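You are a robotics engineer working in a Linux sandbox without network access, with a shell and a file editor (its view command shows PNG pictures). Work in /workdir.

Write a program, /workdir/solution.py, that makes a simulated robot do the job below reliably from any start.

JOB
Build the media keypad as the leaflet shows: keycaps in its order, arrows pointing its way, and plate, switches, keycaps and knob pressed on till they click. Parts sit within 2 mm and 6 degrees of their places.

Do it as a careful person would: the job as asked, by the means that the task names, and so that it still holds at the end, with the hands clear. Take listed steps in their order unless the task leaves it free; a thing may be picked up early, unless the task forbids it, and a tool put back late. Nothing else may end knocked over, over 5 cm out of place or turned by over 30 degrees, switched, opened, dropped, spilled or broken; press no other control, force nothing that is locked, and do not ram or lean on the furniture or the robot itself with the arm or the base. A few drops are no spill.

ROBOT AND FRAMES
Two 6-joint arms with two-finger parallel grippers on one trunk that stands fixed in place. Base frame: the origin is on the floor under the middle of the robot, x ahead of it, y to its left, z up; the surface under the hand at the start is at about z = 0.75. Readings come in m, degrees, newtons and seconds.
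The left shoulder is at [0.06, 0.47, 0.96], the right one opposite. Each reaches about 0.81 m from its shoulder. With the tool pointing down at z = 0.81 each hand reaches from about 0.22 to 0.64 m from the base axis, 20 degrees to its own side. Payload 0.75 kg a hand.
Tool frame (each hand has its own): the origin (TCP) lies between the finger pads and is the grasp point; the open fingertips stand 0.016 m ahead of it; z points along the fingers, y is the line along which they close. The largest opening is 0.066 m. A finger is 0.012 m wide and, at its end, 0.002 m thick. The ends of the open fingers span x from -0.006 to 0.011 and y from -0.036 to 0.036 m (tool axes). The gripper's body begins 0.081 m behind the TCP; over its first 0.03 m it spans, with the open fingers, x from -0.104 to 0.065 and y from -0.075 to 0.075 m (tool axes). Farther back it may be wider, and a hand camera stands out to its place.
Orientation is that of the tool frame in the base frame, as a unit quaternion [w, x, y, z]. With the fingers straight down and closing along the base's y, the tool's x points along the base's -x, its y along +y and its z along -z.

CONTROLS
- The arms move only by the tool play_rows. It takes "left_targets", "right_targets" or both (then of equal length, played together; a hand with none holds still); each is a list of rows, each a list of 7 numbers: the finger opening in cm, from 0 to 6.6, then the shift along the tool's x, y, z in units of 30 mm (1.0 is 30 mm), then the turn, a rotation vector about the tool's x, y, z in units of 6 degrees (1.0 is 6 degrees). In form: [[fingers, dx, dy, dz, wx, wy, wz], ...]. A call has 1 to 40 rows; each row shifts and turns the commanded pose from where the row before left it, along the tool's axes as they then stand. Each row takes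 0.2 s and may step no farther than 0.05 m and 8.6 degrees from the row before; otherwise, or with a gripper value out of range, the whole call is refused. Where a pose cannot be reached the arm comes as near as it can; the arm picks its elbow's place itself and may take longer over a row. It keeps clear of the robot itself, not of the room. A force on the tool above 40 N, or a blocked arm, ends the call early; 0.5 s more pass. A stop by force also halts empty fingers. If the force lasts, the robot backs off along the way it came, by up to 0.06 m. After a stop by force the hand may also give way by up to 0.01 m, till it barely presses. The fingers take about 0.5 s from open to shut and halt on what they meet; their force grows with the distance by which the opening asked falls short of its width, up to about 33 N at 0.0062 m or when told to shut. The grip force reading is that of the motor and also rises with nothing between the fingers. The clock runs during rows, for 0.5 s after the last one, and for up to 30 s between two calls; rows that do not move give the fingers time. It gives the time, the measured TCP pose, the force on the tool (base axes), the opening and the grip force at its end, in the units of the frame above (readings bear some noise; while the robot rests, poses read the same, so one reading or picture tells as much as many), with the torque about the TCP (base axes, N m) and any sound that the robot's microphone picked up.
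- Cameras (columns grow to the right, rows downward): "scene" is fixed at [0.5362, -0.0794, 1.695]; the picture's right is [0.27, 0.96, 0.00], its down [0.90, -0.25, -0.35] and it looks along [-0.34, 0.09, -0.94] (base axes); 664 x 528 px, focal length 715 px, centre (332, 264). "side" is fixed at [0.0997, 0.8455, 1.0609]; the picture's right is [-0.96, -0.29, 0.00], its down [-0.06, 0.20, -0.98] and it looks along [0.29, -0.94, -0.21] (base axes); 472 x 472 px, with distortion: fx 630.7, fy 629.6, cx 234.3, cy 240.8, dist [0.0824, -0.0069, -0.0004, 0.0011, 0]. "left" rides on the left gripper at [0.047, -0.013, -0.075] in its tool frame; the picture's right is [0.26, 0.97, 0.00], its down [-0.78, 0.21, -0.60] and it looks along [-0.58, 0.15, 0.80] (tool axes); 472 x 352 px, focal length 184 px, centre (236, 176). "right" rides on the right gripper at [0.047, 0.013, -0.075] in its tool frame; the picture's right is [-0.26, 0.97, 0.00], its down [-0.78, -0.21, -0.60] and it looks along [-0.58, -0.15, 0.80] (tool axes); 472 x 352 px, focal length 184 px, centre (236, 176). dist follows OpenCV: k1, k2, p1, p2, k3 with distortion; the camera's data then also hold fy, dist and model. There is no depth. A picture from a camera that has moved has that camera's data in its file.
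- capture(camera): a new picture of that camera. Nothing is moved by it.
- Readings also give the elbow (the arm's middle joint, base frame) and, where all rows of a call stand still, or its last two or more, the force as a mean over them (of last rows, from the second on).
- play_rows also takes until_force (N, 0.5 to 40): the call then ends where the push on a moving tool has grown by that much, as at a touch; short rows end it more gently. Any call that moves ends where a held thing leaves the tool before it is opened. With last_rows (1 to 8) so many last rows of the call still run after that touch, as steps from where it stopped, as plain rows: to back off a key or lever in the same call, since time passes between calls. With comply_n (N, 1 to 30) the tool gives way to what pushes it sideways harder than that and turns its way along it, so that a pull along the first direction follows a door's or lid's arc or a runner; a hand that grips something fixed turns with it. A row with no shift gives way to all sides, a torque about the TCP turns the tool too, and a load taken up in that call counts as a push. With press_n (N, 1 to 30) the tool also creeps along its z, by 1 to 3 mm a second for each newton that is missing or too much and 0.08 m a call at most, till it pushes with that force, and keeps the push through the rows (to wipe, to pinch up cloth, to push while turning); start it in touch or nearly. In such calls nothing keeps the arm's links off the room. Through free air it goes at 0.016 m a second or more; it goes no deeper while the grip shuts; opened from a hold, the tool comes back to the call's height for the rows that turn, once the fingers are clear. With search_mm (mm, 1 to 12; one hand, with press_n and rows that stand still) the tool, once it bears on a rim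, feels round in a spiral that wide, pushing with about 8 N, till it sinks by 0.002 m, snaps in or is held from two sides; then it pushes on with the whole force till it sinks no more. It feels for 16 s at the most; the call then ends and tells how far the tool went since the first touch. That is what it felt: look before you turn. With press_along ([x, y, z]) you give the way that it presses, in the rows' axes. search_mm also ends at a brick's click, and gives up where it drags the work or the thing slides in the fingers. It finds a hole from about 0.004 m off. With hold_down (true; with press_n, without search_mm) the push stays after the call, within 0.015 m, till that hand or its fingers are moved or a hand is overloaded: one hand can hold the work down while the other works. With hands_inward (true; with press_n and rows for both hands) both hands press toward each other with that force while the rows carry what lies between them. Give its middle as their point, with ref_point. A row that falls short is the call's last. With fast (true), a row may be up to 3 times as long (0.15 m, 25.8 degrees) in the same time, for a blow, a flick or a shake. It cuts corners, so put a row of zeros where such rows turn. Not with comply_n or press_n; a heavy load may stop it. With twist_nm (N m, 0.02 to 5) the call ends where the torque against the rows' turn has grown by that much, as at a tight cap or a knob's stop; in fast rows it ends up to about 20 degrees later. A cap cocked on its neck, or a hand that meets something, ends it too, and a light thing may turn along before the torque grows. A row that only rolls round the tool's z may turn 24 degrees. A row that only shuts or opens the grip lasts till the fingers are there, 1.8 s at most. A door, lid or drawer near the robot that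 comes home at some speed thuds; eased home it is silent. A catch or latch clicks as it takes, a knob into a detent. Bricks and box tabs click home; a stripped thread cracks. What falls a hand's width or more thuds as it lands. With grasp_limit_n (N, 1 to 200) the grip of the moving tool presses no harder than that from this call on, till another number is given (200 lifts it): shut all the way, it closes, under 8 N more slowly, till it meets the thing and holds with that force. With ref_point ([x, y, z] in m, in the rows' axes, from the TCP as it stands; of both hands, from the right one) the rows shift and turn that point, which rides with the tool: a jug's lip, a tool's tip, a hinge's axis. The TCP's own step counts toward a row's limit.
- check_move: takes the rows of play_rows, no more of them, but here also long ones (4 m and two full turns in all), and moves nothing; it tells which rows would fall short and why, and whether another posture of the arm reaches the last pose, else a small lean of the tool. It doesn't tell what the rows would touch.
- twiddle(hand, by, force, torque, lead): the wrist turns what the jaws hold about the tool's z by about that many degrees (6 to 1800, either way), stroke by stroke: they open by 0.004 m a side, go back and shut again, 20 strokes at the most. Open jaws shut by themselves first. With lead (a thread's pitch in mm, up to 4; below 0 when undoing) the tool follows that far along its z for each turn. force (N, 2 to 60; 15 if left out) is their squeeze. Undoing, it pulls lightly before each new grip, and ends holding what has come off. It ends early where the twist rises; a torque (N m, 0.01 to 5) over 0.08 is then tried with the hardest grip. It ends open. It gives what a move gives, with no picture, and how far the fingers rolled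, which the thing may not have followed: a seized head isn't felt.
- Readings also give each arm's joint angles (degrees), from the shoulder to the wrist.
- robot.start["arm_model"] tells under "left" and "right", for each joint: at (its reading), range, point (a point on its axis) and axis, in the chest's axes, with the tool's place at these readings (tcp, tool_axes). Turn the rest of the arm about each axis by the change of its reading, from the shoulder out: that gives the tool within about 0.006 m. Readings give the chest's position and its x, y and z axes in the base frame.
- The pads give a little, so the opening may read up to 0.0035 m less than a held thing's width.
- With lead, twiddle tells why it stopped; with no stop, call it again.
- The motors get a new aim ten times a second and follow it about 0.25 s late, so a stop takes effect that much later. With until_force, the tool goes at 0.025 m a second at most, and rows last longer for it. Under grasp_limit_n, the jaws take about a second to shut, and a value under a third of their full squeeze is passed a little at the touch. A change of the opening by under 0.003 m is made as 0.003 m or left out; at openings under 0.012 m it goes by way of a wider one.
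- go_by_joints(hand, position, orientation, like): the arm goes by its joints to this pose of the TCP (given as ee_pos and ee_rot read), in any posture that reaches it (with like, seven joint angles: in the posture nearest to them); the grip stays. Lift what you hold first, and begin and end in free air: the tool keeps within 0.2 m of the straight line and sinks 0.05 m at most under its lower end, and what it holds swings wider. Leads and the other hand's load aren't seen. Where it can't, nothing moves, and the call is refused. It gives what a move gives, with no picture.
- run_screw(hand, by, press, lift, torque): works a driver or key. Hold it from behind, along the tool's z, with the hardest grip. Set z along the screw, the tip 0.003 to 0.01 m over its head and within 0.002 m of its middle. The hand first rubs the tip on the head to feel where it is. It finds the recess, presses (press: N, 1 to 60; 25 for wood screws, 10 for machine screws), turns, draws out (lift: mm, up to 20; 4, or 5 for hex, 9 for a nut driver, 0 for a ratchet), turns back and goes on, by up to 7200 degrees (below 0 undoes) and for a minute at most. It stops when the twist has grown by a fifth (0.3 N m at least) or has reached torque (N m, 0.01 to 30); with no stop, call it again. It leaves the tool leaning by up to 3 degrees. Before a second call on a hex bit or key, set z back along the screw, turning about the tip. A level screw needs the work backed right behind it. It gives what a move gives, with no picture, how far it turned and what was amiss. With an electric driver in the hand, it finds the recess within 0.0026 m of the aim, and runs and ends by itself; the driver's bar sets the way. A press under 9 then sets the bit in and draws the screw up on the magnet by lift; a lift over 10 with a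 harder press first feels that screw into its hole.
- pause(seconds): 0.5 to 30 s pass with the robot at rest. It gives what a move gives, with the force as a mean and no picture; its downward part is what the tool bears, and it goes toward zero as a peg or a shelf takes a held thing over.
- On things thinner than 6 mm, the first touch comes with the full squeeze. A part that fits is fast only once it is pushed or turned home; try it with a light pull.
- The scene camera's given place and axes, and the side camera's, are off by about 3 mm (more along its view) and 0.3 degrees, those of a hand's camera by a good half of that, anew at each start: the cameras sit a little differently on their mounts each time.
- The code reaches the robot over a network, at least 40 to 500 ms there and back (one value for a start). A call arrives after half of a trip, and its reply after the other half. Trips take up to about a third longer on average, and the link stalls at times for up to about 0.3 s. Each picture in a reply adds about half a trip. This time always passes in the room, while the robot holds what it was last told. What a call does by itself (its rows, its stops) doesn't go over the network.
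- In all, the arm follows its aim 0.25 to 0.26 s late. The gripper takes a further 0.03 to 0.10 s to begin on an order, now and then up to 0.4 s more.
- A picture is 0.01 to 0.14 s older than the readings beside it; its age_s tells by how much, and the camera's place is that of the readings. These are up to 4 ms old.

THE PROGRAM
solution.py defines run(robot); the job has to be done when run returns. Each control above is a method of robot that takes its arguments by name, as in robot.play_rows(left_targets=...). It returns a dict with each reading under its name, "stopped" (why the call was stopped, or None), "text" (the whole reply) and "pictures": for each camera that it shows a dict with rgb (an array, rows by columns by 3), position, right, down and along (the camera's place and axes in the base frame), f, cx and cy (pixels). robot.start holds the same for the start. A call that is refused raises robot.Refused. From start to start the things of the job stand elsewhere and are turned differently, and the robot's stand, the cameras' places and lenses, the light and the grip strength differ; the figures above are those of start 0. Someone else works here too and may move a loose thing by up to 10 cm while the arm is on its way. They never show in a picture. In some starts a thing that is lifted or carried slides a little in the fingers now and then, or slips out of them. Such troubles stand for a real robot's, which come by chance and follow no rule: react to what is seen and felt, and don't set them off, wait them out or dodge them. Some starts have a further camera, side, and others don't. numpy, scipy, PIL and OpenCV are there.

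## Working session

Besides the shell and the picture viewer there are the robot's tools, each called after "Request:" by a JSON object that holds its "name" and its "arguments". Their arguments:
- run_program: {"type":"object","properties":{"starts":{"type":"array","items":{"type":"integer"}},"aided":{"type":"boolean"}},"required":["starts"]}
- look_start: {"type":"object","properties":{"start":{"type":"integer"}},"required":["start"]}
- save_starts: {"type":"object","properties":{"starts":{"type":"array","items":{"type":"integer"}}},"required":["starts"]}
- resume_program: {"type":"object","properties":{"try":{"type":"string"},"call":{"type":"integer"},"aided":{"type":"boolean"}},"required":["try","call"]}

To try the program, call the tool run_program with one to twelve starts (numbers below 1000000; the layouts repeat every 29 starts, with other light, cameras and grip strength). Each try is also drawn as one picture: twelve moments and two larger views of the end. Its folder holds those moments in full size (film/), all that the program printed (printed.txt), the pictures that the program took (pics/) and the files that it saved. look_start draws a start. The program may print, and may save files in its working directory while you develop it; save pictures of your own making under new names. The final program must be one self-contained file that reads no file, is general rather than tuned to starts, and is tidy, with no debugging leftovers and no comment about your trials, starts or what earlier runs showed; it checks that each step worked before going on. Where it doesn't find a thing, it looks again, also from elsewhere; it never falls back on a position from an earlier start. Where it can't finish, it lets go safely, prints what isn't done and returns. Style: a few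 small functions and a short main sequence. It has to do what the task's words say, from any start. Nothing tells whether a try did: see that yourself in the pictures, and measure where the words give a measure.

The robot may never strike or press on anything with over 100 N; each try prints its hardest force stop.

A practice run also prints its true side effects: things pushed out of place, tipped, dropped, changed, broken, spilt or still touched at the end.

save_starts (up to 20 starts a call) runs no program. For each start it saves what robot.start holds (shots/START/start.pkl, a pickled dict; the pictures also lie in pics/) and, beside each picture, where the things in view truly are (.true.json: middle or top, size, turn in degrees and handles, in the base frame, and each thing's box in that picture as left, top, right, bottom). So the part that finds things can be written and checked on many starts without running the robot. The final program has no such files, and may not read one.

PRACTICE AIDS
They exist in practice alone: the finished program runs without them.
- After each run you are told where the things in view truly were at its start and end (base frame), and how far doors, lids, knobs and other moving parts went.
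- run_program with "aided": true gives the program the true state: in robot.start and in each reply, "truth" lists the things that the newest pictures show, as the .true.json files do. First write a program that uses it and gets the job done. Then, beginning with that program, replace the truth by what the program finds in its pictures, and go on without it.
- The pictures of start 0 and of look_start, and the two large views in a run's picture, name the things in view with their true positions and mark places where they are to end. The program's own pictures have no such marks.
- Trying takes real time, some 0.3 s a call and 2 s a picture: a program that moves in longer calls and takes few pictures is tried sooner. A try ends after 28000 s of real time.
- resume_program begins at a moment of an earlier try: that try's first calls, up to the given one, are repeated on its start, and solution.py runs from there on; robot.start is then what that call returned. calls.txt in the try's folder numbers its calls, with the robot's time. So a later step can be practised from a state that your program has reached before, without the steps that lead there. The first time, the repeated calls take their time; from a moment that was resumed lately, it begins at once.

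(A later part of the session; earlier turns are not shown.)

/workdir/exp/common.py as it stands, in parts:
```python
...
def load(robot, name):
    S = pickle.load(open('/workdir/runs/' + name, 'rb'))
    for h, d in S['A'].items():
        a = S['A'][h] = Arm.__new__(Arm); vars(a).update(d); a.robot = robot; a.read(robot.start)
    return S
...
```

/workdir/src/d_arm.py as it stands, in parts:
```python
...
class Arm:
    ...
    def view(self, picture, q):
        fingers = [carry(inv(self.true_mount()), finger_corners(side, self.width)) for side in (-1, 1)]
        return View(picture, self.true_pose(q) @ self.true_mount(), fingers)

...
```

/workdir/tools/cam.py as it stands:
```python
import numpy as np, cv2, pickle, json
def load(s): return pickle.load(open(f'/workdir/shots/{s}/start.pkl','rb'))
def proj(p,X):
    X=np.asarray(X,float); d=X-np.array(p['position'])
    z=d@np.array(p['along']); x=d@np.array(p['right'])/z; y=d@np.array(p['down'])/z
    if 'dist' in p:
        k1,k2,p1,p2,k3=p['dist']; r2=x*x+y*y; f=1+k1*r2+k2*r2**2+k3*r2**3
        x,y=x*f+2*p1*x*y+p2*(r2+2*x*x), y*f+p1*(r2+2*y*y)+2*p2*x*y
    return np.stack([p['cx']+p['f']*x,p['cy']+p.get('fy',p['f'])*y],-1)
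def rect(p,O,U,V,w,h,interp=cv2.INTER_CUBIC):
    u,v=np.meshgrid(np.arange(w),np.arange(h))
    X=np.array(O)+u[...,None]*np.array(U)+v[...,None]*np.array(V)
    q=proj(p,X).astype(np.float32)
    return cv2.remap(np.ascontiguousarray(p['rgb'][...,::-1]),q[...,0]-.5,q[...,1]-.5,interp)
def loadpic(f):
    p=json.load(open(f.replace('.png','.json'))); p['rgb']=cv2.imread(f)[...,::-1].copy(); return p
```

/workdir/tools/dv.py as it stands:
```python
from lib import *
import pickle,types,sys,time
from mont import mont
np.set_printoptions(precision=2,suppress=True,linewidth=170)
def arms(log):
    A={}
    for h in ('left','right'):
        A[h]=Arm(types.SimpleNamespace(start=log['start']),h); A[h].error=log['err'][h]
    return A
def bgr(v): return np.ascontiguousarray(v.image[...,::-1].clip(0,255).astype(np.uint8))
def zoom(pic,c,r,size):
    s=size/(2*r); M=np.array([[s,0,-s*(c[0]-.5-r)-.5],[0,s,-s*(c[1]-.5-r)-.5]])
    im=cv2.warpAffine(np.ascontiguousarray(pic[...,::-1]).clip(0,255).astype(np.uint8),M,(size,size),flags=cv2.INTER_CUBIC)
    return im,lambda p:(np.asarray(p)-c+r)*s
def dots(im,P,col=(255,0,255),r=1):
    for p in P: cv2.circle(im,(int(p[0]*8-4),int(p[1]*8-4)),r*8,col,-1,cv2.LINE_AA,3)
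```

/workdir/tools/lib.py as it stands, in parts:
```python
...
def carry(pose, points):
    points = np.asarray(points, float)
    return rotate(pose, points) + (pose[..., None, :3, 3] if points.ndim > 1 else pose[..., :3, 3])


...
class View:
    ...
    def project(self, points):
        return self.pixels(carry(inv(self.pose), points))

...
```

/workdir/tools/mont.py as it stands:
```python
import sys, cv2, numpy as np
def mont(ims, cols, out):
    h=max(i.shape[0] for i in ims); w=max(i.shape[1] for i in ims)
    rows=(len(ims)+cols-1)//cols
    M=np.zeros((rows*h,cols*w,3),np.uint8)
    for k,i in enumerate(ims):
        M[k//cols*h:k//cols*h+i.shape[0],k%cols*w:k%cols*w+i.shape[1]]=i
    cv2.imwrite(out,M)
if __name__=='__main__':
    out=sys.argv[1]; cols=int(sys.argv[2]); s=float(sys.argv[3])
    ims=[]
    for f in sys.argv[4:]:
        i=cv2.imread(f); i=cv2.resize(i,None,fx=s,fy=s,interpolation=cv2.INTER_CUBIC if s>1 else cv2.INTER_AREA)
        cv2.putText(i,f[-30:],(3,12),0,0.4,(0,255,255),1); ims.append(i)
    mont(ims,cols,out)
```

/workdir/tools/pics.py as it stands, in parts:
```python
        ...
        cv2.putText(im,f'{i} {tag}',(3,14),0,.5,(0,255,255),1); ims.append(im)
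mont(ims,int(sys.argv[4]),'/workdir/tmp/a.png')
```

Request:
{"name": "run_program", "arguments": {"starts": [29,33,34,36,39,41,42,51,53,55], "aided": true}}

```text
start 29: the program ran to its end; ended at 116 s after 95 calls; force stops 0; side effects: none; picture: runs/026_start29/film.png
truly, at the start (base frame, m): keypad case middle [0.351, 0.094, 0.774], turned 3.0 degrees; keypad circuit board middle [0.385, 0.255, 0.779], turned -90.0 degrees; switch plate middle [0.295, 0.255, 0.771], turned -90.0 degrees; key switch middle [0.256, -0.157, 0.768], turned -98.0 degrees; key switch middle [0.247, 0.016, 0.768], turned 154.0 degrees; key switch middle [0.226, 0.127, 0.757], turned 175.0 degrees; key switch middle [0.223, -0.247, 0.757], turned 48.0 degrees; key switch middle [0.462, -0.039, 0.757], turned 90.0 degrees; keycap middle [0.415, -0.104, 0.765], turned 30.0 degrees; keycap middle [0.416, -0.053, 0.765], turned -170.0 degrees; keycap middle [0.349, -0.014, 0.765], turned 167.0 degrees; keycap middle [0.436, 0.017, 0.765], turned 20.0 degrees; keycap middle [0.229, -0.044, 0.762], turned -109.0 degrees; knurled knob middle [0.309, -0.234, 0.769], turned -143.0 degrees; project board middle [0.34, 0.06, 0.759], turned -90.0 degrees; leaflet middle [0.568, 0.06, 0.883], turned -90.0 degrees
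truly, at the end (base frame, m): keypad case middle [0.351, 0.094, 0.774], turned 3.0 degrees; keypad circuit board middle [0.385, 0.255, 0.779], turned -90.0 degrees; switch plate middle [0.295, 0.255, 0.771], turned -90.0 degrees; key switch middle [0.256, -0.157, 0.768], turned -98.0 degrees; key switch middle [0.247, 0.016, 0.768], turned 154.0 degrees; key switch middle [0.226, 0.127, 0.757], turned 175.0 degrees; key switch middle [0.223, -0.247, 0.757], turned 48.0 degrees; key switch middle [0.462, -0.039, 0.757], turned 90.0 degrees; keycap middle [0.415, -0.104, 0.765], turned 30.0 degrees; keycap middle [0.416, -0.053, 0.765], turned -170.0 degrees; keycap middle [0.349, -0.014, 0.765], turned 167.0 degrees; keycap middle [0.436, 0.017, 0.765], turned 20.0 degrees; keycap middle [0.229, -0.044, 0.762], turned -109.0 degrees; knurled knob middle [0.309, -0.234, 0.769], turned -143.0 degrees; ruler middle [0.25, 0.538, 0.751], turned -91.0 degrees; steel parts dish middle [0.388, 0.449, 0.771], turned 1.0 degrees

start 33: the program ran to its end; ended at 129 s after 95 calls; force stops 0; side effects: none; picture: runs/026_start33/film.png
truly, at the start (base frame, m): keypad case middle [0.408, 0.062, 0.774], turned 32.0 degrees; keypad circuit board middle [0.425, 0.269, 0.779], turned -88.0 degrees; switch plate middle [0.335, 0.265, 0.771], turned -88.0 degrees; key switch middle [0.289, -0.067, 0.768], turned 174.0 degrees; key switch middle [0.312, -0.191, 0.768], turned 168.0 degrees; key switch middle [0.481, -0.1, 0.768], turned 12.0 degrees; key switch middle [0.49, -0.211, 0.768], turned -9.0 degrees; key switch middle [0.498, -0.144, 0.768], turned -90.0 degrees; keycap middle [0.435, -0.038, 0.765], turned 72.0 degrees; keycap middle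 [0.376, -0.053, 0.765], turned -61.0 degrees; keycap middle [0.417, -0.102, 0.765], turned 46.0 degrees; keycap middle [0.443, -0.247, 0.754], turned 8.0 degrees; keycap middle [0.492, -0.061, 0.765], turned 30.0 degrees; knurled knob middle [0.37, -0.243, 0.76], turned 1.0 degrees; project board middle [0.387, 0.072, 0.759], turned -88.0 degrees; leaflet middle [0.618, 0.06, 0.883], turned -90.0 degrees
truly, at the end (base frame, m): keypad case middle [0.408, 0.062, 0.774], turned 32.0 degrees; keypad circuit board middle [0.425, 0.269, 0.779], turned -88.0 degrees; switch plate middle [0.335, 0.265, 0.771], turned -88.0 degrees; key switch middle [0.289, -0.067, 0.768], turned 174.0 degrees; key switch middle [0.312, -0.191, 0.768], turned 168.0 degrees; key switch middle [0.481, -0.1, 0.768], turned 12.0 degrees; key switch middle [0.49, -0.211, 0.768], turned -9.0 degrees; key switch middle [0.498, -0.144, 0.768], turned -90.0 degrees; keycap middle [0.435, -0.038, 0.765], turned 72.0 degrees; keycap middle [0.376, -0.053, 0.765], turned -61.0 degrees; keycap middle [0.417, -0.102, 0.765], turned 46.0 degrees; keycap middle [0.443, -0.247, 0.754], turned 8.0 degrees; keycap middle [0.492, -0.061, 0.765], turned 30.0 degrees; knurled knob middle [0.37, -0.243, 0.76], turned 1.0 degrees; ruler middle [0.311, 0.572, 0.751], turned -93.0 degrees; steel parts dish middle [0.43, 0.46, 0.771], turned 0.0 degrees

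start 34: the program ran to its end; ended at 129 s after 93 calls; force stops 0; side effects: none; picture: runs/026_start34/film.png
truly, at the start (base frame, m): keypad case middle [0.48, 0.098, 0.774], turned 157.0 degrees; keypad circuit board middle [0.535, 0.305, 0.779], turned -90.0 degrees; switch plate middle [0.445, 0.305, 0.771], turned -90.0 degrees; key switch middle [0.402, -0.136, 0.768], turned 61.0 degrees; key switch middle [0.572, -0.202, 0.757], turned 43.0 degrees; key switch middle [0.391, -0.028, 0.768], turned 148.0 degrees; key switch middle [0.588, -0.054, 0.768], turned 33.0 degrees; key switch middle [0.586, 0.071, 0.768], turned -84.0 degrees; keycap middle [0.5, -0.12, 0.765], turned -90.0 degrees; keycap middle [0.474, -0.01, 0.765], turned 151.0 degrees; keycap middle [0.391, -0.065, 0.765], turned -109.0 degrees; keycap middle [0.484, -0.169, 0.765], turned 69.0 degrees; keycap middle [0.574, -0.011, 0.765], turned -173.0 degrees; knurled knob middle [0.512, -0.056, 0.769], turned 2.0 degrees; project board middle [0.49, 0.11, 0.759], turned -90.0 degrees; leaflet middle [0.717, 0.111, 0.883], turned -90.0 degrees
truly, at the end (base frame, m): keypad case middle [0.48, 0.098, 0.774], turned 157.0 degrees; keypad circuit board middle [0.535, 0.305, 0.779], turned -90.0 degrees; switch plate middle [0.445, 0.305, 0.771], turned -90.0 degrees; key switch middle [0.402, -0.136, 0.768], turned 61.0 degrees; key switch middle [0.572, -0.202, 0.757], turned 43.0 degrees; key switch middle [0.391, -0.028, 0.768], turned 148.0 degrees; key switch middle [0.588, -0.054, 0.768], turned 33.0 degrees; key switch middle [0.586, 0.071, 0.768], turned -84.0 degrees; keycap middle [0.5, -0.12, 0.765], turned -90.0 degrees; keycap middle [0.474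, -0.01, 0.765], turned 151.0 degrees; keycap middle [0.391, -0.065, 0.765], turned -109.0 degrees; keycap middle [0.484, -0.169, 0.765], turned 69.0 degrees; keycap middle [0.574, -0.011, 0.765], turned -173.0 degrees; knurled knob middle [0.512, -0.056, 0.769], turned 2.0 degrees; ruler middle [0.395, 0.623, 0.751], turned -89.0 degrees; steel parts dish middle [0.53, 0.51, 0.771], turned 0.0 degrees

start 36: the program ran to its end; ended at 143 s after 95 calls; force stops 0; side effects: none; picture: runs/026_start36/film.png
truly, at the start (base frame, m): keypad case middle [0.435, 0.08, 0.774], turned 15.0 degrees; keypad circuit board middle [0.485, 0.255, 0.779], turned -90.0 degrees; switch plate middle [0.395, 0.255, 0.771], turned -90.0 degrees; key switch middle [0.483, 0.008, 0.768], turned 9.0 degrees; key switch middle [0.429, -0.207, 0.768], turned 143.0 degrees; key switch middle [0.476, -0.167, 0.768], turned 74.0 degrees; key switch middle [0.511, -0.041, 0.768], turned 164.0 degrees; key switch middle [0.42, -0.014, 0.768], turned 117.0 degrees; keycap middle [0.56, -0.099, 0.754], turned 0.0 degrees; keycap middle [0.46, -0.103, 0.765], turned -54.0 degrees; keycap middle [0.532, 0.009, 0.765], turned 21.0 degrees; keycap middle [0.497, -0.265, 0.754], turned -58.0 degrees; keycap middle [0.343, -0.085, 0.765], turned 69.0 degrees; knurled knob middle [0.385, -0.221, 0.769], turned 117.0 degrees; project board middle [0.44, 0.06, 0.759], turned -90.0 degrees; leaflet middle [0.668, 0.06, 0.883], turned -90.0 degrees
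truly, at the end (base frame, m): keypad case middle [0.435, 0.08, 0.774], turned 15.0 degrees; keypad circuit board middle [0.485, 0.255, 0.779], turned -90.0 degrees; switch plate middle [0.395, 0.255, 0.771], turned -90.0 degrees; key switch middle [0.483, 0.008, 0.768], turned 9.0 degrees; key switch middle [0.429, -0.207, 0.768], turned 143.0 degrees; key switch middle [0.476, -0.167, 0.768], turned 74.0 degrees; key switch middle [0.511, -0.041, 0.768], turned 164.0 degrees; key switch middle [0.42, -0.014, 0.768], turned 117.0 degrees; keycap middle [0.56, -0.099, 0.754], turned 0.0 degrees; keycap middle [0.46, -0.103, 0.765], turned -54.0 degrees; keycap middle [0.532, 0.009, 0.765], turned 21.0 degrees; keycap middle [0.497, -0.265, 0.754], turned -58.0 degrees; keycap middle [0.343, -0.085, 0.765], turned 69.0 degrees; knurled knob middle [0.385, -0.221, 0.769], turned 117.0 degrees; ruler middle [0.357, 0.577, 0.751], turned -89.0 degrees; steel parts dish middle [0.471, 0.446, 0.771], turned 0.0 degrees

start 39: the program ran to its end; ended at 102 s after 95 calls; force stops 0; side effects: none; picture: runs/026_start39/film.png
truly, at the start (base frame, m): keypad case middle [0.32, 0.224, 0.774], turned -5.0 degrees; keypad circuit board middle [0.385, 0.405, 0.779], turned -90.0 degrees; switch plate middle [0.295, 0.405, 0.771], turned -90.0 degrees; key switch middle [0.205, 0.303, 0.757], turned 154.0 degrees; key switch middle [0.42, 0.113, 0.768], turned 42.0 degrees; key switch middle [0.371, -0.063, 0.768], turned -171.0 degrees; key switch middle [0.32, 0.022, 0.768], turned 154.0 degrees; key switch middle [0.412, 0.012, 0.768], turned 44.0 degrees; keycap middle [0.344, 0.107, 0.765], turned -144.0 degrees; keycap middle [0.299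, 0.168, 0.765], turned 63.0 degrees; keycap middle [0.336, -0.065, 0.765], turned 21.0 degrees; keycap middle [0.209, -0.053, 0.754], turned 170.0 degrees; keycap middle [0.432, 0.075, 0.765], turned 110.0 degrees; knurled knob middle [0.353, 0.152, 0.769], turned -95.0 degrees; project board middle [0.34, 0.21, 0.759], turned -90.0 degrees; leaflet middle [0.568, 0.21, 0.883], turned -90.0 degrees
truly, at the end (base frame, m): keypad case middle [0.32, 0.224, 0.774], turned -5.0 degrees; keypad circuit board middle [0.385, 0.405, 0.779], turned -90.0 degrees; switch plate middle [0.295, 0.405, 0.771], turned -90.0 degrees; key switch middle [0.205, 0.303, 0.757], turned 154.0 degrees; key switch middle [0.42, 0.113, 0.768], turned 42.0 degrees; key switch middle [0.371, -0.063, 0.768], turned -171.0 degrees; key switch middle [0.32, 0.022, 0.768], turned 154.0 degrees; key switch middle [0.404, -0.017, 0.768], turned 43.0 degrees; keycap middle [0.344, 0.107, 0.765], turned -144.0 degrees; keycap middle [0.299, 0.168, 0.765], turned 63.0 degrees; keycap middle [0.336, -0.065, 0.765], turned 21.0 degrees; keycap middle [0.209, -0.053, 0.754], turned 170.0 degrees; keycap middle [0.432, 0.075, 0.765], turned 110.0 degrees; knurled knob middle [0.353, 0.152, 0.769], turned -95.0 degrees; steel parts dish middle [0.38, 0.61, 0.771], turned 0.0 degrees; ruler middle [0.253, 0.691, 0.751], turned -90.0 degrees

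start 41: the program ran to its end; ended at 123 s after 95 calls; force stops 0; side effects: none; picture: runs/026_start41/film.png
truly, at the start (base frame, m): keypad case middle [0.445, 0.11, 0.774], turned -90.0 degrees; keypad circuit board middle [0.435, 0.305, 0.779], turned -90.0 degrees; switch plate middle [0.345, 0.305, 0.771], turned -90.0 degrees; key switch middle [0.372, -0.022, 0.768], turned -100.0 degrees; key switch middle [0.371, -0.141, 0.768], turned 45.0 degrees; key switch middle [0.446, -0.178, 0.768], turned 33.0 degrees; key switch middle [0.488, -0.099, 0.768], turned -137.0 degrees; key switch middle [0.379, 0.039, 0.768], turned -69.0 degrees; keycap middle [0.397, 0.074, 0.765], turned -74.0 degrees; keycap middle [0.511, 0.037, 0.754], turned 91.0 degrees; keycap middle [0.316, -0.164, 0.765], turned -2.0 degrees; keycap middle [0.461, 0.001, 0.765], turned -90.0 degrees; keycap middle [0.31, 0.083, 0.765], turned -105.0 degrees; knurled knob middle [0.265, -0.082, 0.76], turned 73.0 degrees; project board middle [0.39, 0.11, 0.759], turned -90.0 degrees; leaflet middle [0.618, 0.11, 0.883], turned -90.0 degrees
truly, at the end (base frame, m): keypad case middle [0.445, 0.11, 0.774], turned -90.0 degrees; keypad circuit board middle [0.435, 0.305, 0.779], turned -90.0 degrees; switch plate middle [0.345, 0.305, 0.771], turned -90.0 degrees; key switch middle [0.372, -0.022, 0.768], turned -100.0 degrees; key switch middle [0.371, -0.141, 0.768], turned 45.0 degrees; key switch middle [0.446, -0.178, 0.768], turned 33.0 degrees; key switch middle [0.488, -0.099, 0.768], turned -137.0 degrees; key switch middle [0.379, 0.039, 0.768], turned -69.0 degrees; keycap middle [0.397, 0.074, 0.765], turned -74.0 degrees; keycap middle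 [0.511, 0.037, 0.754], turned 91.0 degrees; keycap middle [0.316, -0.164, 0.765], turned -2.0 degrees; keycap middle [0.461, 0.001, 0.765], turned -90.0 degrees; keycap middle [0.31, 0.083, 0.765], turned -105.0 degrees; knurled knob middle [0.265, -0.082, 0.76], turned 73.0 degrees; ruler middle [0.301, 0.602, 0.751], turned -93.0 degrees; steel parts dish middle [0.423, 0.497, 0.771], turned -3.0 degrees

start 42: the program ran to its end; ended at 102 s after 95 calls; force stops 0; side effects: none; picture: runs/026_start42/film.png
truly, at the start (base frame, m): keypad case middle [0.391, 0.101, 0.774], turned -7.0 degrees; keypad circuit board middle [0.435, 0.255, 0.779], turned -90.0 degrees; switch plate middle [0.345, 0.255, 0.771], turned -90.0 degrees; key switch middle [0.411, -0.063, 0.768], turned -60.0 degrees; key switch middle [0.313, -0.076, 0.769], turned -88.0 degrees; key switch middle [0.44, -0.194, 0.768], turned 46.0 degrees; key switch middle [0.362, -0.022, 0.768], turned -172.0 degrees; key switch middle [0.304, -0.152, 0.768], turned 115.0 degrees; keycap middle [0.414, -0.24, 0.762], turned -156.0 degrees; keycap middle [0.295, -0.02, 0.765], turned 36.0 degrees; keycap middle [0.387, -0.172, 0.765], turned 69.0 degrees; keycap middle [0.3, -0.109, 0.765], turned 105.0 degrees; keycap middle [0.292, -0.205, 0.765], turned -72.0 degrees; knurled knob middle [0.347, -0.213, 0.769], turned 106.0 degrees; project board middle [0.39, 0.06, 0.759], turned -90.0 degrees; leaflet middle [0.618, 0.06, 0.883], turned -90.0 degrees
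truly, at the end (base frame, m): keypad case middle [0.391, 0.101, 0.774], turned -7.0 degrees; keypad circuit board middle [0.435, 0.255, 0.779], turned -90.0 degrees; switch plate middle [0.345, 0.255, 0.771], turned -90.0 degrees; key switch middle [0.411, -0.063, 0.768], turned -60.0 degrees; key switch middle [0.313, -0.076, 0.769], turned -88.0 degrees; key switch middle [0.44, -0.194, 0.768], turned 46.0 degrees; key switch middle [0.362, -0.022, 0.768], turned -172.0 degrees; key switch middle [0.304, -0.152, 0.768], turned 115.0 degrees; keycap middle [0.414, -0.24, 0.762], turned -156.0 degrees; keycap middle [0.295, -0.02, 0.765], turned 36.0 degrees; keycap middle [0.387, -0.172, 0.765], turned 69.0 degrees; keycap middle [0.3, -0.109, 0.765], turned 105.0 degrees; keycap middle [0.292, -0.205, 0.765], turned -72.0 degrees; knurled knob middle [0.347, -0.213, 0.769], turned 106.0 degrees; ruler middle [0.308, 0.564, 0.751], turned -93.0 degrees; steel parts dish middle [0.43, 0.46, 0.771], turned 0.0 degrees

start 51: the program ran to its end; ended at 113 s after 97 calls; force stops 0; side effects: none; picture: runs/026_start51/film.png
truly, at the start (base frame, m): keypad case middle [0.445, 0.11, 0.774], turned -90.0 degrees; keypad circuit board middle [0.435, 0.305, 0.779], turned -90.0 degrees; switch plate middle [0.345, 0.305, 0.771], turned -90.0 degrees; key switch middle [0.259, 0.087, 0.757], turned -46.0 degrees; key switch middle [0.368, 0.065, 0.768], turned -63.0 degrees; key switch middle [0.414, -0.157, 0.768], turned 120.0 degrees; key switch middle [0.327, 0.063, 0.768], turned -162.0 degrees; key switch middle [0.295, -0.056, 0.768], turned -67.0 degrees; keycap middle [0.479, -0.091, 0.765], turned 96.0 degrees; keycap middle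 [0.287, -0.208, 0.754], turned 172.0 degrees; keycap middle [0.464, 0.005, 0.765], turned -152.0 degrees; keycap middle [0.429, -0.105, 0.765], turned -107.0 degrees; keycap middle [0.381, -0.191, 0.762], turned 50.0 degrees; knurled knob middle [0.302, 0.0, 0.769], turned 137.0 degrees; project board middle [0.39, 0.11, 0.759], turned -90.0 degrees; precision screwdriver middle [0.623, -0.171, 0.756], turned -6.0 degrees
truly, at the end (base frame, m): keypad case middle [0.445, 0.11, 0.774], turned -90.0 degrees; keypad circuit board middle [0.435, 0.305, 0.779], turned -90.0 degrees; switch plate middle [0.345, 0.305, 0.771], turned -90.0 degrees; key switch middle [0.259, 0.087, 0.757], turned -46.0 degrees; key switch middle [0.368, 0.065, 0.768], turned -63.0 degrees; key switch middle [0.414, -0.157, 0.768], turned 120.0 degrees; key switch middle [0.327, 0.063, 0.768], turned -162.0 degrees; key switch middle [0.295, -0.056, 0.768], turned -67.0 degrees; keycap middle [0.479, -0.091, 0.765], turned 96.0 degrees; keycap middle [0.287, -0.208, 0.754], turned 172.0 degrees; keycap middle [0.464, 0.005, 0.765], turned -152.0 degrees; keycap middle [0.429, -0.105, 0.765], turned -107.0 degrees; keycap middle [0.381, -0.191, 0.762], turned 50.0 degrees; knurled knob middle [0.302, 0.0, 0.769], turned 137.0 degrees; ruler middle [0.291, 0.581, 0.751], turned -90.0 degrees; steel parts dish middle [0.43, 0.51, 0.771], turned 0.0 degrees

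start 53: the program ran to its end; ended at 104 s after 97 calls; force stops 0; side effects: none; picture: runs/026_start53/film.png
truly, at the start (base frame, m): keypad case middle [0.439, 0.12, 0.774], turned 12.0 degrees; keypad circuit board middle [0.491, 0.255, 0.779], turned -92.0 degrees; switch plate middle [0.402, 0.258, 0.771], turned -92.0 degrees; key switch middle [0.321, 0.103, 0.758], turned 161.0 degrees; key switch middle [0.421, 0.022, 0.768], turned -138.0 degrees; key switch middle [0.452, -0.153, 0.768], turned 88.0 degrees; key switch middle [0.408, -0.026, 0.768], turned -38.0 degrees; key switch middle [0.349, -0.06, 0.768], turned 107.0 degrees; keycap middle [0.381, 0.038, 0.765], turned -180.0 degrees; keycap middle [0.373, -0.218, 0.765], turned 102.0 degrees; keycap middle [0.404, -0.263, 0.754], turned 55.0 degrees; keycap middle [0.487, -0.134, 0.765], turned 112.0 degrees; keycap middle [0.344, -0.122, 0.765], turned -132.0 degrees; knurled knob middle [0.315, -0.198, 0.76], turned 85.0 degrees; project board middle [0.439, 0.061, 0.759], turned -92.0 degrees; leaflet middle [0.668, 0.06, 0.883], turned -90.0 degrees
truly, at the end (base frame, m): keypad case middle [0.439, 0.12, 0.774], turned 12.0 degrees; keypad circuit board middle [0.491, 0.255, 0.779], turned -92.0 degrees; switch plate middle [0.402, 0.258, 0.771], turned -92.0 degrees; key switch middle [0.321, 0.103, 0.758], turned 161.0 degrees; key switch middle [0.421, 0.022, 0.768], turned -138.0 degrees; key switch middle [0.452, -0.153, 0.768], turned 88.0 degrees; key switch middle [0.408, -0.026, 0.768], turned -38.0 degrees; key switch middle [0.349, -0.06, 0.768], turned 107.0 degrees; keycap middle [0.381, 0.038, 0.765], turned -180.0 degrees; keycap middle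 [0.373, -0.218, 0.765], turned 102.0 degrees; keycap middle [0.404, -0.263, 0.754], turned 55.0 degrees; keycap middle [0.487, -0.134, 0.765], turned 112.0 degrees; keycap middle [0.344, -0.122, 0.765], turned -132.0 degrees; knurled knob middle [0.315, -0.198, 0.76], turned 85.0 degrees; ruler middle [0.347, 0.538, 0.751], turned -89.0 degrees; steel parts dish middle [0.48, 0.46, 0.771], turned 0.0 degrees

start 55: the program ran to its end; ended at 123 s after 95 calls; force stops 0; side effects: none; picture: runs/026_start55/film.png
truly, at the start (base frame, m): keypad case middle [0.477, 0.254, 0.774], turned 175.0 degrees; keypad circuit board middle [0.535, 0.405, 0.779], turned -90.0 degrees; switch plate middle [0.445, 0.405, 0.771], turned -90.0 degrees; key switch middle [0.531, -0.047, 0.768], turned 80.0 degrees; key switch middle [0.542, 0.084, 0.768], turned 123.0 degrees; key switch middle [0.523, -0.114, 0.757], turned 145.0 degrees; key switch middle [0.503, 0.114, 0.768], turned -52.0 degrees; key switch middle [0.483, 0.154, 0.768], turned -178.0 degrees; keycap middle [0.399, 0.004, 0.765], turned -127.0 degrees; keycap middle [0.521, 0.041, 0.765], turned 29.0 degrees; keycap middle [0.422, 0.167, 0.765], turned 74.0 degrees; keycap middle [0.623, -0.032, 0.754], turned 95.0 degrees; keycap middle [0.59, 0.092, 0.765], turned 25.0 degrees; knurled knob middle [0.465, -0.044, 0.769], turned 178.0 degrees; project board middle [0.49, 0.21, 0.759], turned -90.0 degrees; leaflet middle [0.718, 0.21, 0.883], turned -90.0 degrees
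truly, at the end (base frame, m): keypad case middle [0.477, 0.254, 0.774], turned 175.0 degrees; keypad circuit board middle [0.535, 0.405, 0.779], turned -90.0 degrees; switch plate middle [0.445, 0.405, 0.771], turned -90.0 degrees; key switch middle [0.531, -0.047, 0.768], turned 80.0 degrees; key switch middle [0.542, 0.084, 0.768], turned 123.0 degrees; key switch middle [0.523, -0.114, 0.757], turned 145.0 degrees; key switch middle [0.503, 0.114, 0.768], turned -52.0 degrees; key switch middle [0.483, 0.154, 0.768], turned -178.0 degrees; keycap middle [0.399, 0.004, 0.765], turned -127.0 degrees; keycap middle [0.521, 0.041, 0.765], turned 29.0 degrees; keycap middle [0.422, 0.167, 0.765], turned 74.0 degrees; keycap middle [0.623, -0.032, 0.754], turned 95.0 degrees; keycap middle [0.59, 0.092, 0.765], turned 25.0 degrees; knurled knob middle [0.465, -0.044, 0.769], turned 178.0 degrees; ruler middle [0.394, 0.695, 0.751], turned -91.0 degrees; steel parts dish middle [0.529, 0.604, 0.771], turned 7.0 degrees
```

```bash
cd /workdir; for d in runs/025_* runs/026_*; do echo $d $(grep -E '^(left|right) ' $d/out.txt | cut -c1-10) $(grep -c cost $d/out.txt) $(grep -E 'Error|Trouble' $d/out.txt); done
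cd tools; cat > ds.py <<'E'
from dv import *
import glob
def logs(sel=None):
    for d in sorted(glob.glob('/workdir/runs/02[56]_*')):
        s=int(d.split('start')[1])
        if sel and s not in sel: continue
        log=pickle.load(open(d+'/log.pkl','rb')); yield s,log,arms(log)
def views_of(A,h,shots):
    out=[]
    for p,q,w in shots: A[h].width=w; out.append(A[h].view(p,q))
    return out
E
cat > t_close.py <<'E'
from ds import *
ims=[]
for s,log,A in logs():
    for h,t,shots,n in log['close']:
        if t['tilt']>3:
            for v,sh in zip(views_of(A,h,shots),shots):
                c=v.project(carry(log['fix'],[t['centre']]))[0]
                im,_=zoom(sh[0]['rgb'],c,30,120); cv2.putText(im,f"{s}{h[0]} {t['name'][:4]} {t['tilt']}",(2,12),0,.4,(255,0,255),1); ims.append(im)
print(len(ims)); mont(ims,12,'/workdir/tmp/a.png')
E
python3 t_close.py
```

```text
runs/025_start31 left 0.668 right 0.59 27
runs/025_start49 left 0.684 right 0.75 27
runs/026_start29 left 0.601 right 0.68 24
runs/026_start33 left 0.620 right 0.54 24
runs/026_start34 left 0.608 right 0.13 23
runs/026_start36 left 0.630 right 0.56 24
runs/026_start39 left 0.708 right 0.74 24
runs/026_start41 left 0.702 right 0.63 24
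runs/026_start42 left 0.601 right 0.70 24
runs/026_start51 left 0.754 right 0.72 25
runs/026_start53 left 0.670 right 0.60 25
runs/026_start55 left 0.667 right 0.70 24
93
```

View /workdir/tmp/a.png

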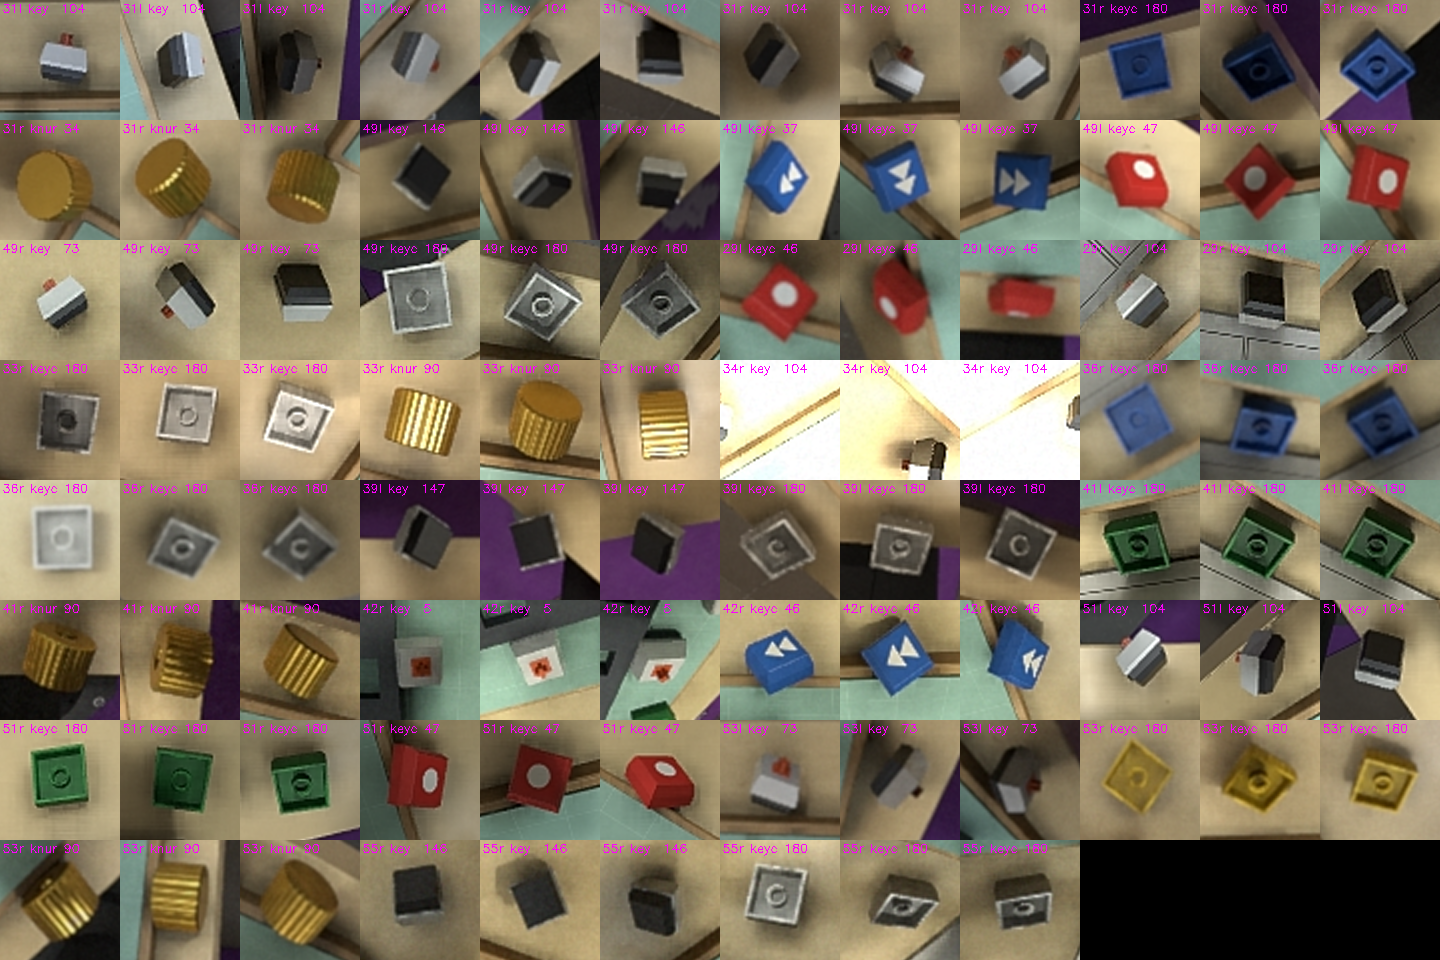

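```bash
cd /workdir/tools; cat > t_over.py <<'E'
from ds import *
ims=[]
for s,log,A in logs():
    print(s,[ (h,np.round(np.mean([(p['rgb'].max(2)>250).mean() for p,q in log['cal'][h]]),2), int(np.median([np.median(p['rgb']) for p,q in log['cal'][h]]))) for h in A], round((log['scene']['rgb'].max(2)>250).mean(),2))
    if s==34:
        ims+=[p['rgb'][...,::-1].copy() for p,q in log['cal']['right']][:5]
        ims+=[sh[0][0]['rgb'][...,::-1].copy() for h,t,sh,n in log['close'] if h=='right'][:6]
        ims+=[log['cal']['left'][5][0]['rgb'][...,::-1].copy()]
mont(ims,3,'/workdir/tmp/a.png')
E
python3 t_over.py
```

```text
31 [('left', np.float64(0.0), 99), ('right', np.float64(0.0), 73)] 0.0
49 [('left', np.float64(0.01), 103), ('right', np.float64(0.0), 70)] 0.0
29 [('left', np.float64(0.0), 97), ('right', np.float64(0.0), 77)] 0.0
33 [('left', np.float64(0.0), 95), ('right', np.float64(0.03), 100)] 0.0
34 [('left', np.float64(0.0), 123), ('right', np.float64(0.46), 187)] 0.0
36 [('left', np.float64(0.0), 110), ('right', np.float64(0.0), 100)] 0.02
39 [('left', np.float64(0.01), 104), ('right', np.float64(0.0), 85)] 0.0
41 [('left', np.float64(0.0), 97), ('right', np.float64(0.0), 79)] 0.0
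42 [('left', np.float64(0.03), 129), ('right', np.float64(0.0), 91)] 0.0
51 [('left', np.float64(0.01), 101), ('right', np.float64(0.0), 74)] 0.0
53 [('left', np.float64(0.0), 102), ('right', np.float64(0.0), 82)] 0.0
55 [('left', np.float64(0.0), 102), ('right', np.float64(0.0), 53)] 0.0
```

View /workdir/tmp/a.png

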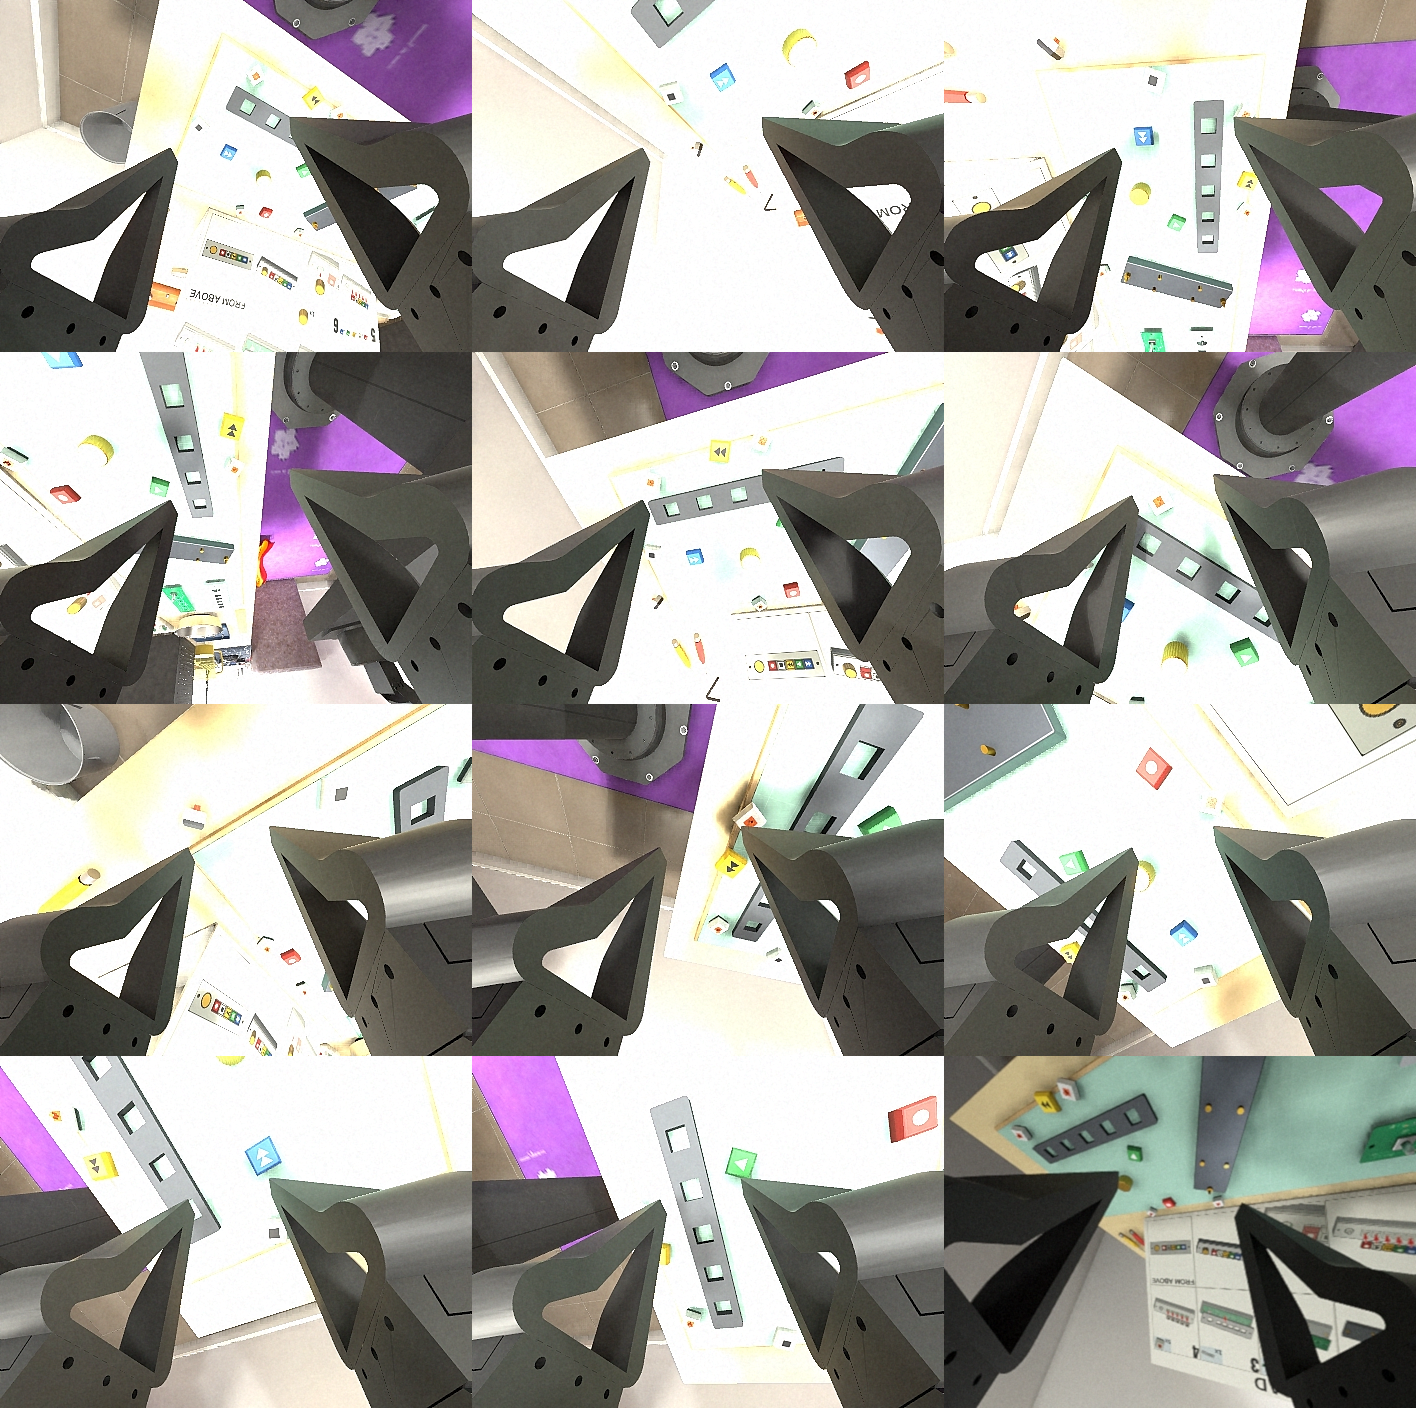

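```bash
cd /workdir/tools; cat > t_over2.py <<'E'
from ds import *
from cam import load
ims=[]
for s in range(40):
    p=load(s)['pictures']
    print(s,[ (h[0],round(float((p[h]['rgb'].max(2)>250).mean()),2), int(np.median(p[h]['rgb'])), int(np.percentile(p[h]['rgb'],95))) for h in ('left','right','scene')], end=' | ' if s%2==0 else '\n')
    im=cv2.resize(p['right']['rgb'][...,::-1],None,fx=.42,fy=.42,interpolation=cv2.INTER_AREA); cv2.putText(im,str(s),(2,12),0,.5,(255,0,255),1); ims.append(im)
mont(ims,7,'/workdir/tmp/a.png')
E
python3 t_over2.py
```

```text
0 [('l', 0.01, 97, 219), ('r', 0.0, 94, 197), ('s', 0.0, 71, 189)] | 1 [('l', 0.13, 128, 254), ('r', 0.0, 98, 196), ('s', 0.0, 75, 206)]
2 [('l', 0.0, 86, 158), ('r', 0.0, 82, 201), ('s', 0.0, 65, 176)] | 3 [('l', 0.0, 98, 188), ('r', 0.0, 83, 201), ('s', 0.0, 65, 183)]
4 [('l', 0.01, 100, 206), ('r', 0.0, 89, 195), ('s', 0.0, 78, 209)] | 5 [('l', 0.0, 59, 213), ('r', 0.0, 81, 192), ('s', 0.0, 51, 147)]
6 [('l', 0.0, 108, 202), ('r', 0.0, 86, 182), ('s', 0.0, 65, 179)] | 7 [('l', 0.0, 80, 194), ('r', 0.0, 87, 182), ('s', 0.0, 68, 166)]
8 [('l', 0.0, 105, 211), ('r', 0.0, 86, 188), ('s', 0.0, 59, 200)] | 9 [('l', 0.07, 98, 243), ('r', 0.0, 111, 218), ('s', 0.0, 76, 224)]
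10 [('l', 0.01, 103, 218), ('r', 0.0, 83, 181), ('s', 0.0, 66, 197)] | 11 [('l', 0.0, 92, 179), ('r', 0.0, 76, 201), ('s', 0.0, 75, 186)]
12 [('l', 0.0, 90, 196), ('r', 0.0, 84, 197), ('s', 0.0, 74, 169)] | 13 [('l', 0.0, 95, 193), ('r', 0.0, 83, 196), ('s', 0.0, 71, 208)]
14 [('l', 0.0, 110, 204), ('r', 0.0, 82, 198), ('s', 0.0, 65, 178)] | 15 [('l', 0.0, 72, 215), ('r', 0.02, 107, 231), ('s', 0.0, 61, 199)]
16 [('l', 0.0, 103, 185), ('r', 0.0, 86, 190), ('s', 0.0, 64, 184)] | 17 [('l', 0.0, 108, 201), ('r', 0.0, 98, 203), ('s', 0.0, 64, 180)]
18 [('l', 0.0, 100, 187), ('r', 0.0, 87, 200), ('s', 0.0, 63, 178)] | 19 [('l', 0.0, 96, 211), ('r', 0.0, 84, 221), ('s', 0.0, 86, 219)]
20 [('l', 0.0, 74, 215), ('r', 0.0, 110, 217), ('s', 0.13, 87, 254)] | 21 [('l', 0.13, 110, 254), ('r', 0.14, 102, 255), ('s', 0.06, 88, 245)]
22 [('l', 0.0, 80, 197), ('r', 0.0, 90, 189), ('s', 0.01, 95, 229)] | 23 [('l', 0.01, 104, 237), ('r', 0.0, 101, 216), ('s', 0.0, 85, 225)]
24 [('l', 0.0, 122, 232), ('r', 0.21, 127, 255), ('s', 0.07, 87, 239)] | 25 [('l', 0.0, 131, 227), ('r', 0.0, 95, 222), ('s', 0.0, 76, 192)]
26 [('l', 0.0, 56, 215), ('r', 0.13, 88, 254), ('s', 0.01, 76, 225)] | 27 [('l', 0.0, 114, 213), ('r', 0.0, 80, 195), ('s', 0.0, 62, 166)]
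28 [('l', 0.0, 98, 184), ('r', 0.0, 99, 207), ('s', 0.0, 56, 166)] | 29 [('l', 0.0, 116, 204), ('r', 0.0, 94, 212), ('s', 0.0, 69, 214)]
30 [('l', 0.03, 119, 240), ('r', 0.07, 121, 240), ('s', 0.0, 81, 199)] | 31 [('l', 0.0, 96, 171), ('r', 0.0, 88, 180), ('s', 0.0, 69, 177)]
32 [('l', 0.0, 123, 212), ('r', 0.03, 113, 228), ('s', 0.0, 68, 190)] | 33 [('l', 0.0, 107, 187), ('r', 0.01, 96, 214), ('s', 0.0, 69, 175)]
34 [('l', 0.0, 97, 216), ('r', 0.39, 160, 255), ('s', 0.0, 82, 209)] | 35 [('l', 0.0, 84, 179), ('r', 0.0, 101, 202), ('s', 0.0, 66, 172)]
36 [('l', 0.0, 74, 231), ('r', 0.0, 104, 218), ('s', 0.01, 92, 230)] | 37 [('l', 0.0, 90, 175), ('r', 0.0, 78, 181), ('s', 0.0, 67, 192)]
38 [('l', 0.06, 113, 245), ('r', 0.0, 109, 202), ('s', 0.0, 73, 210)] | 39 [('l', 0.02, 113, 232), ('r', 0.0, 102, 221), ('s', 0.0, 74, 191)]
```

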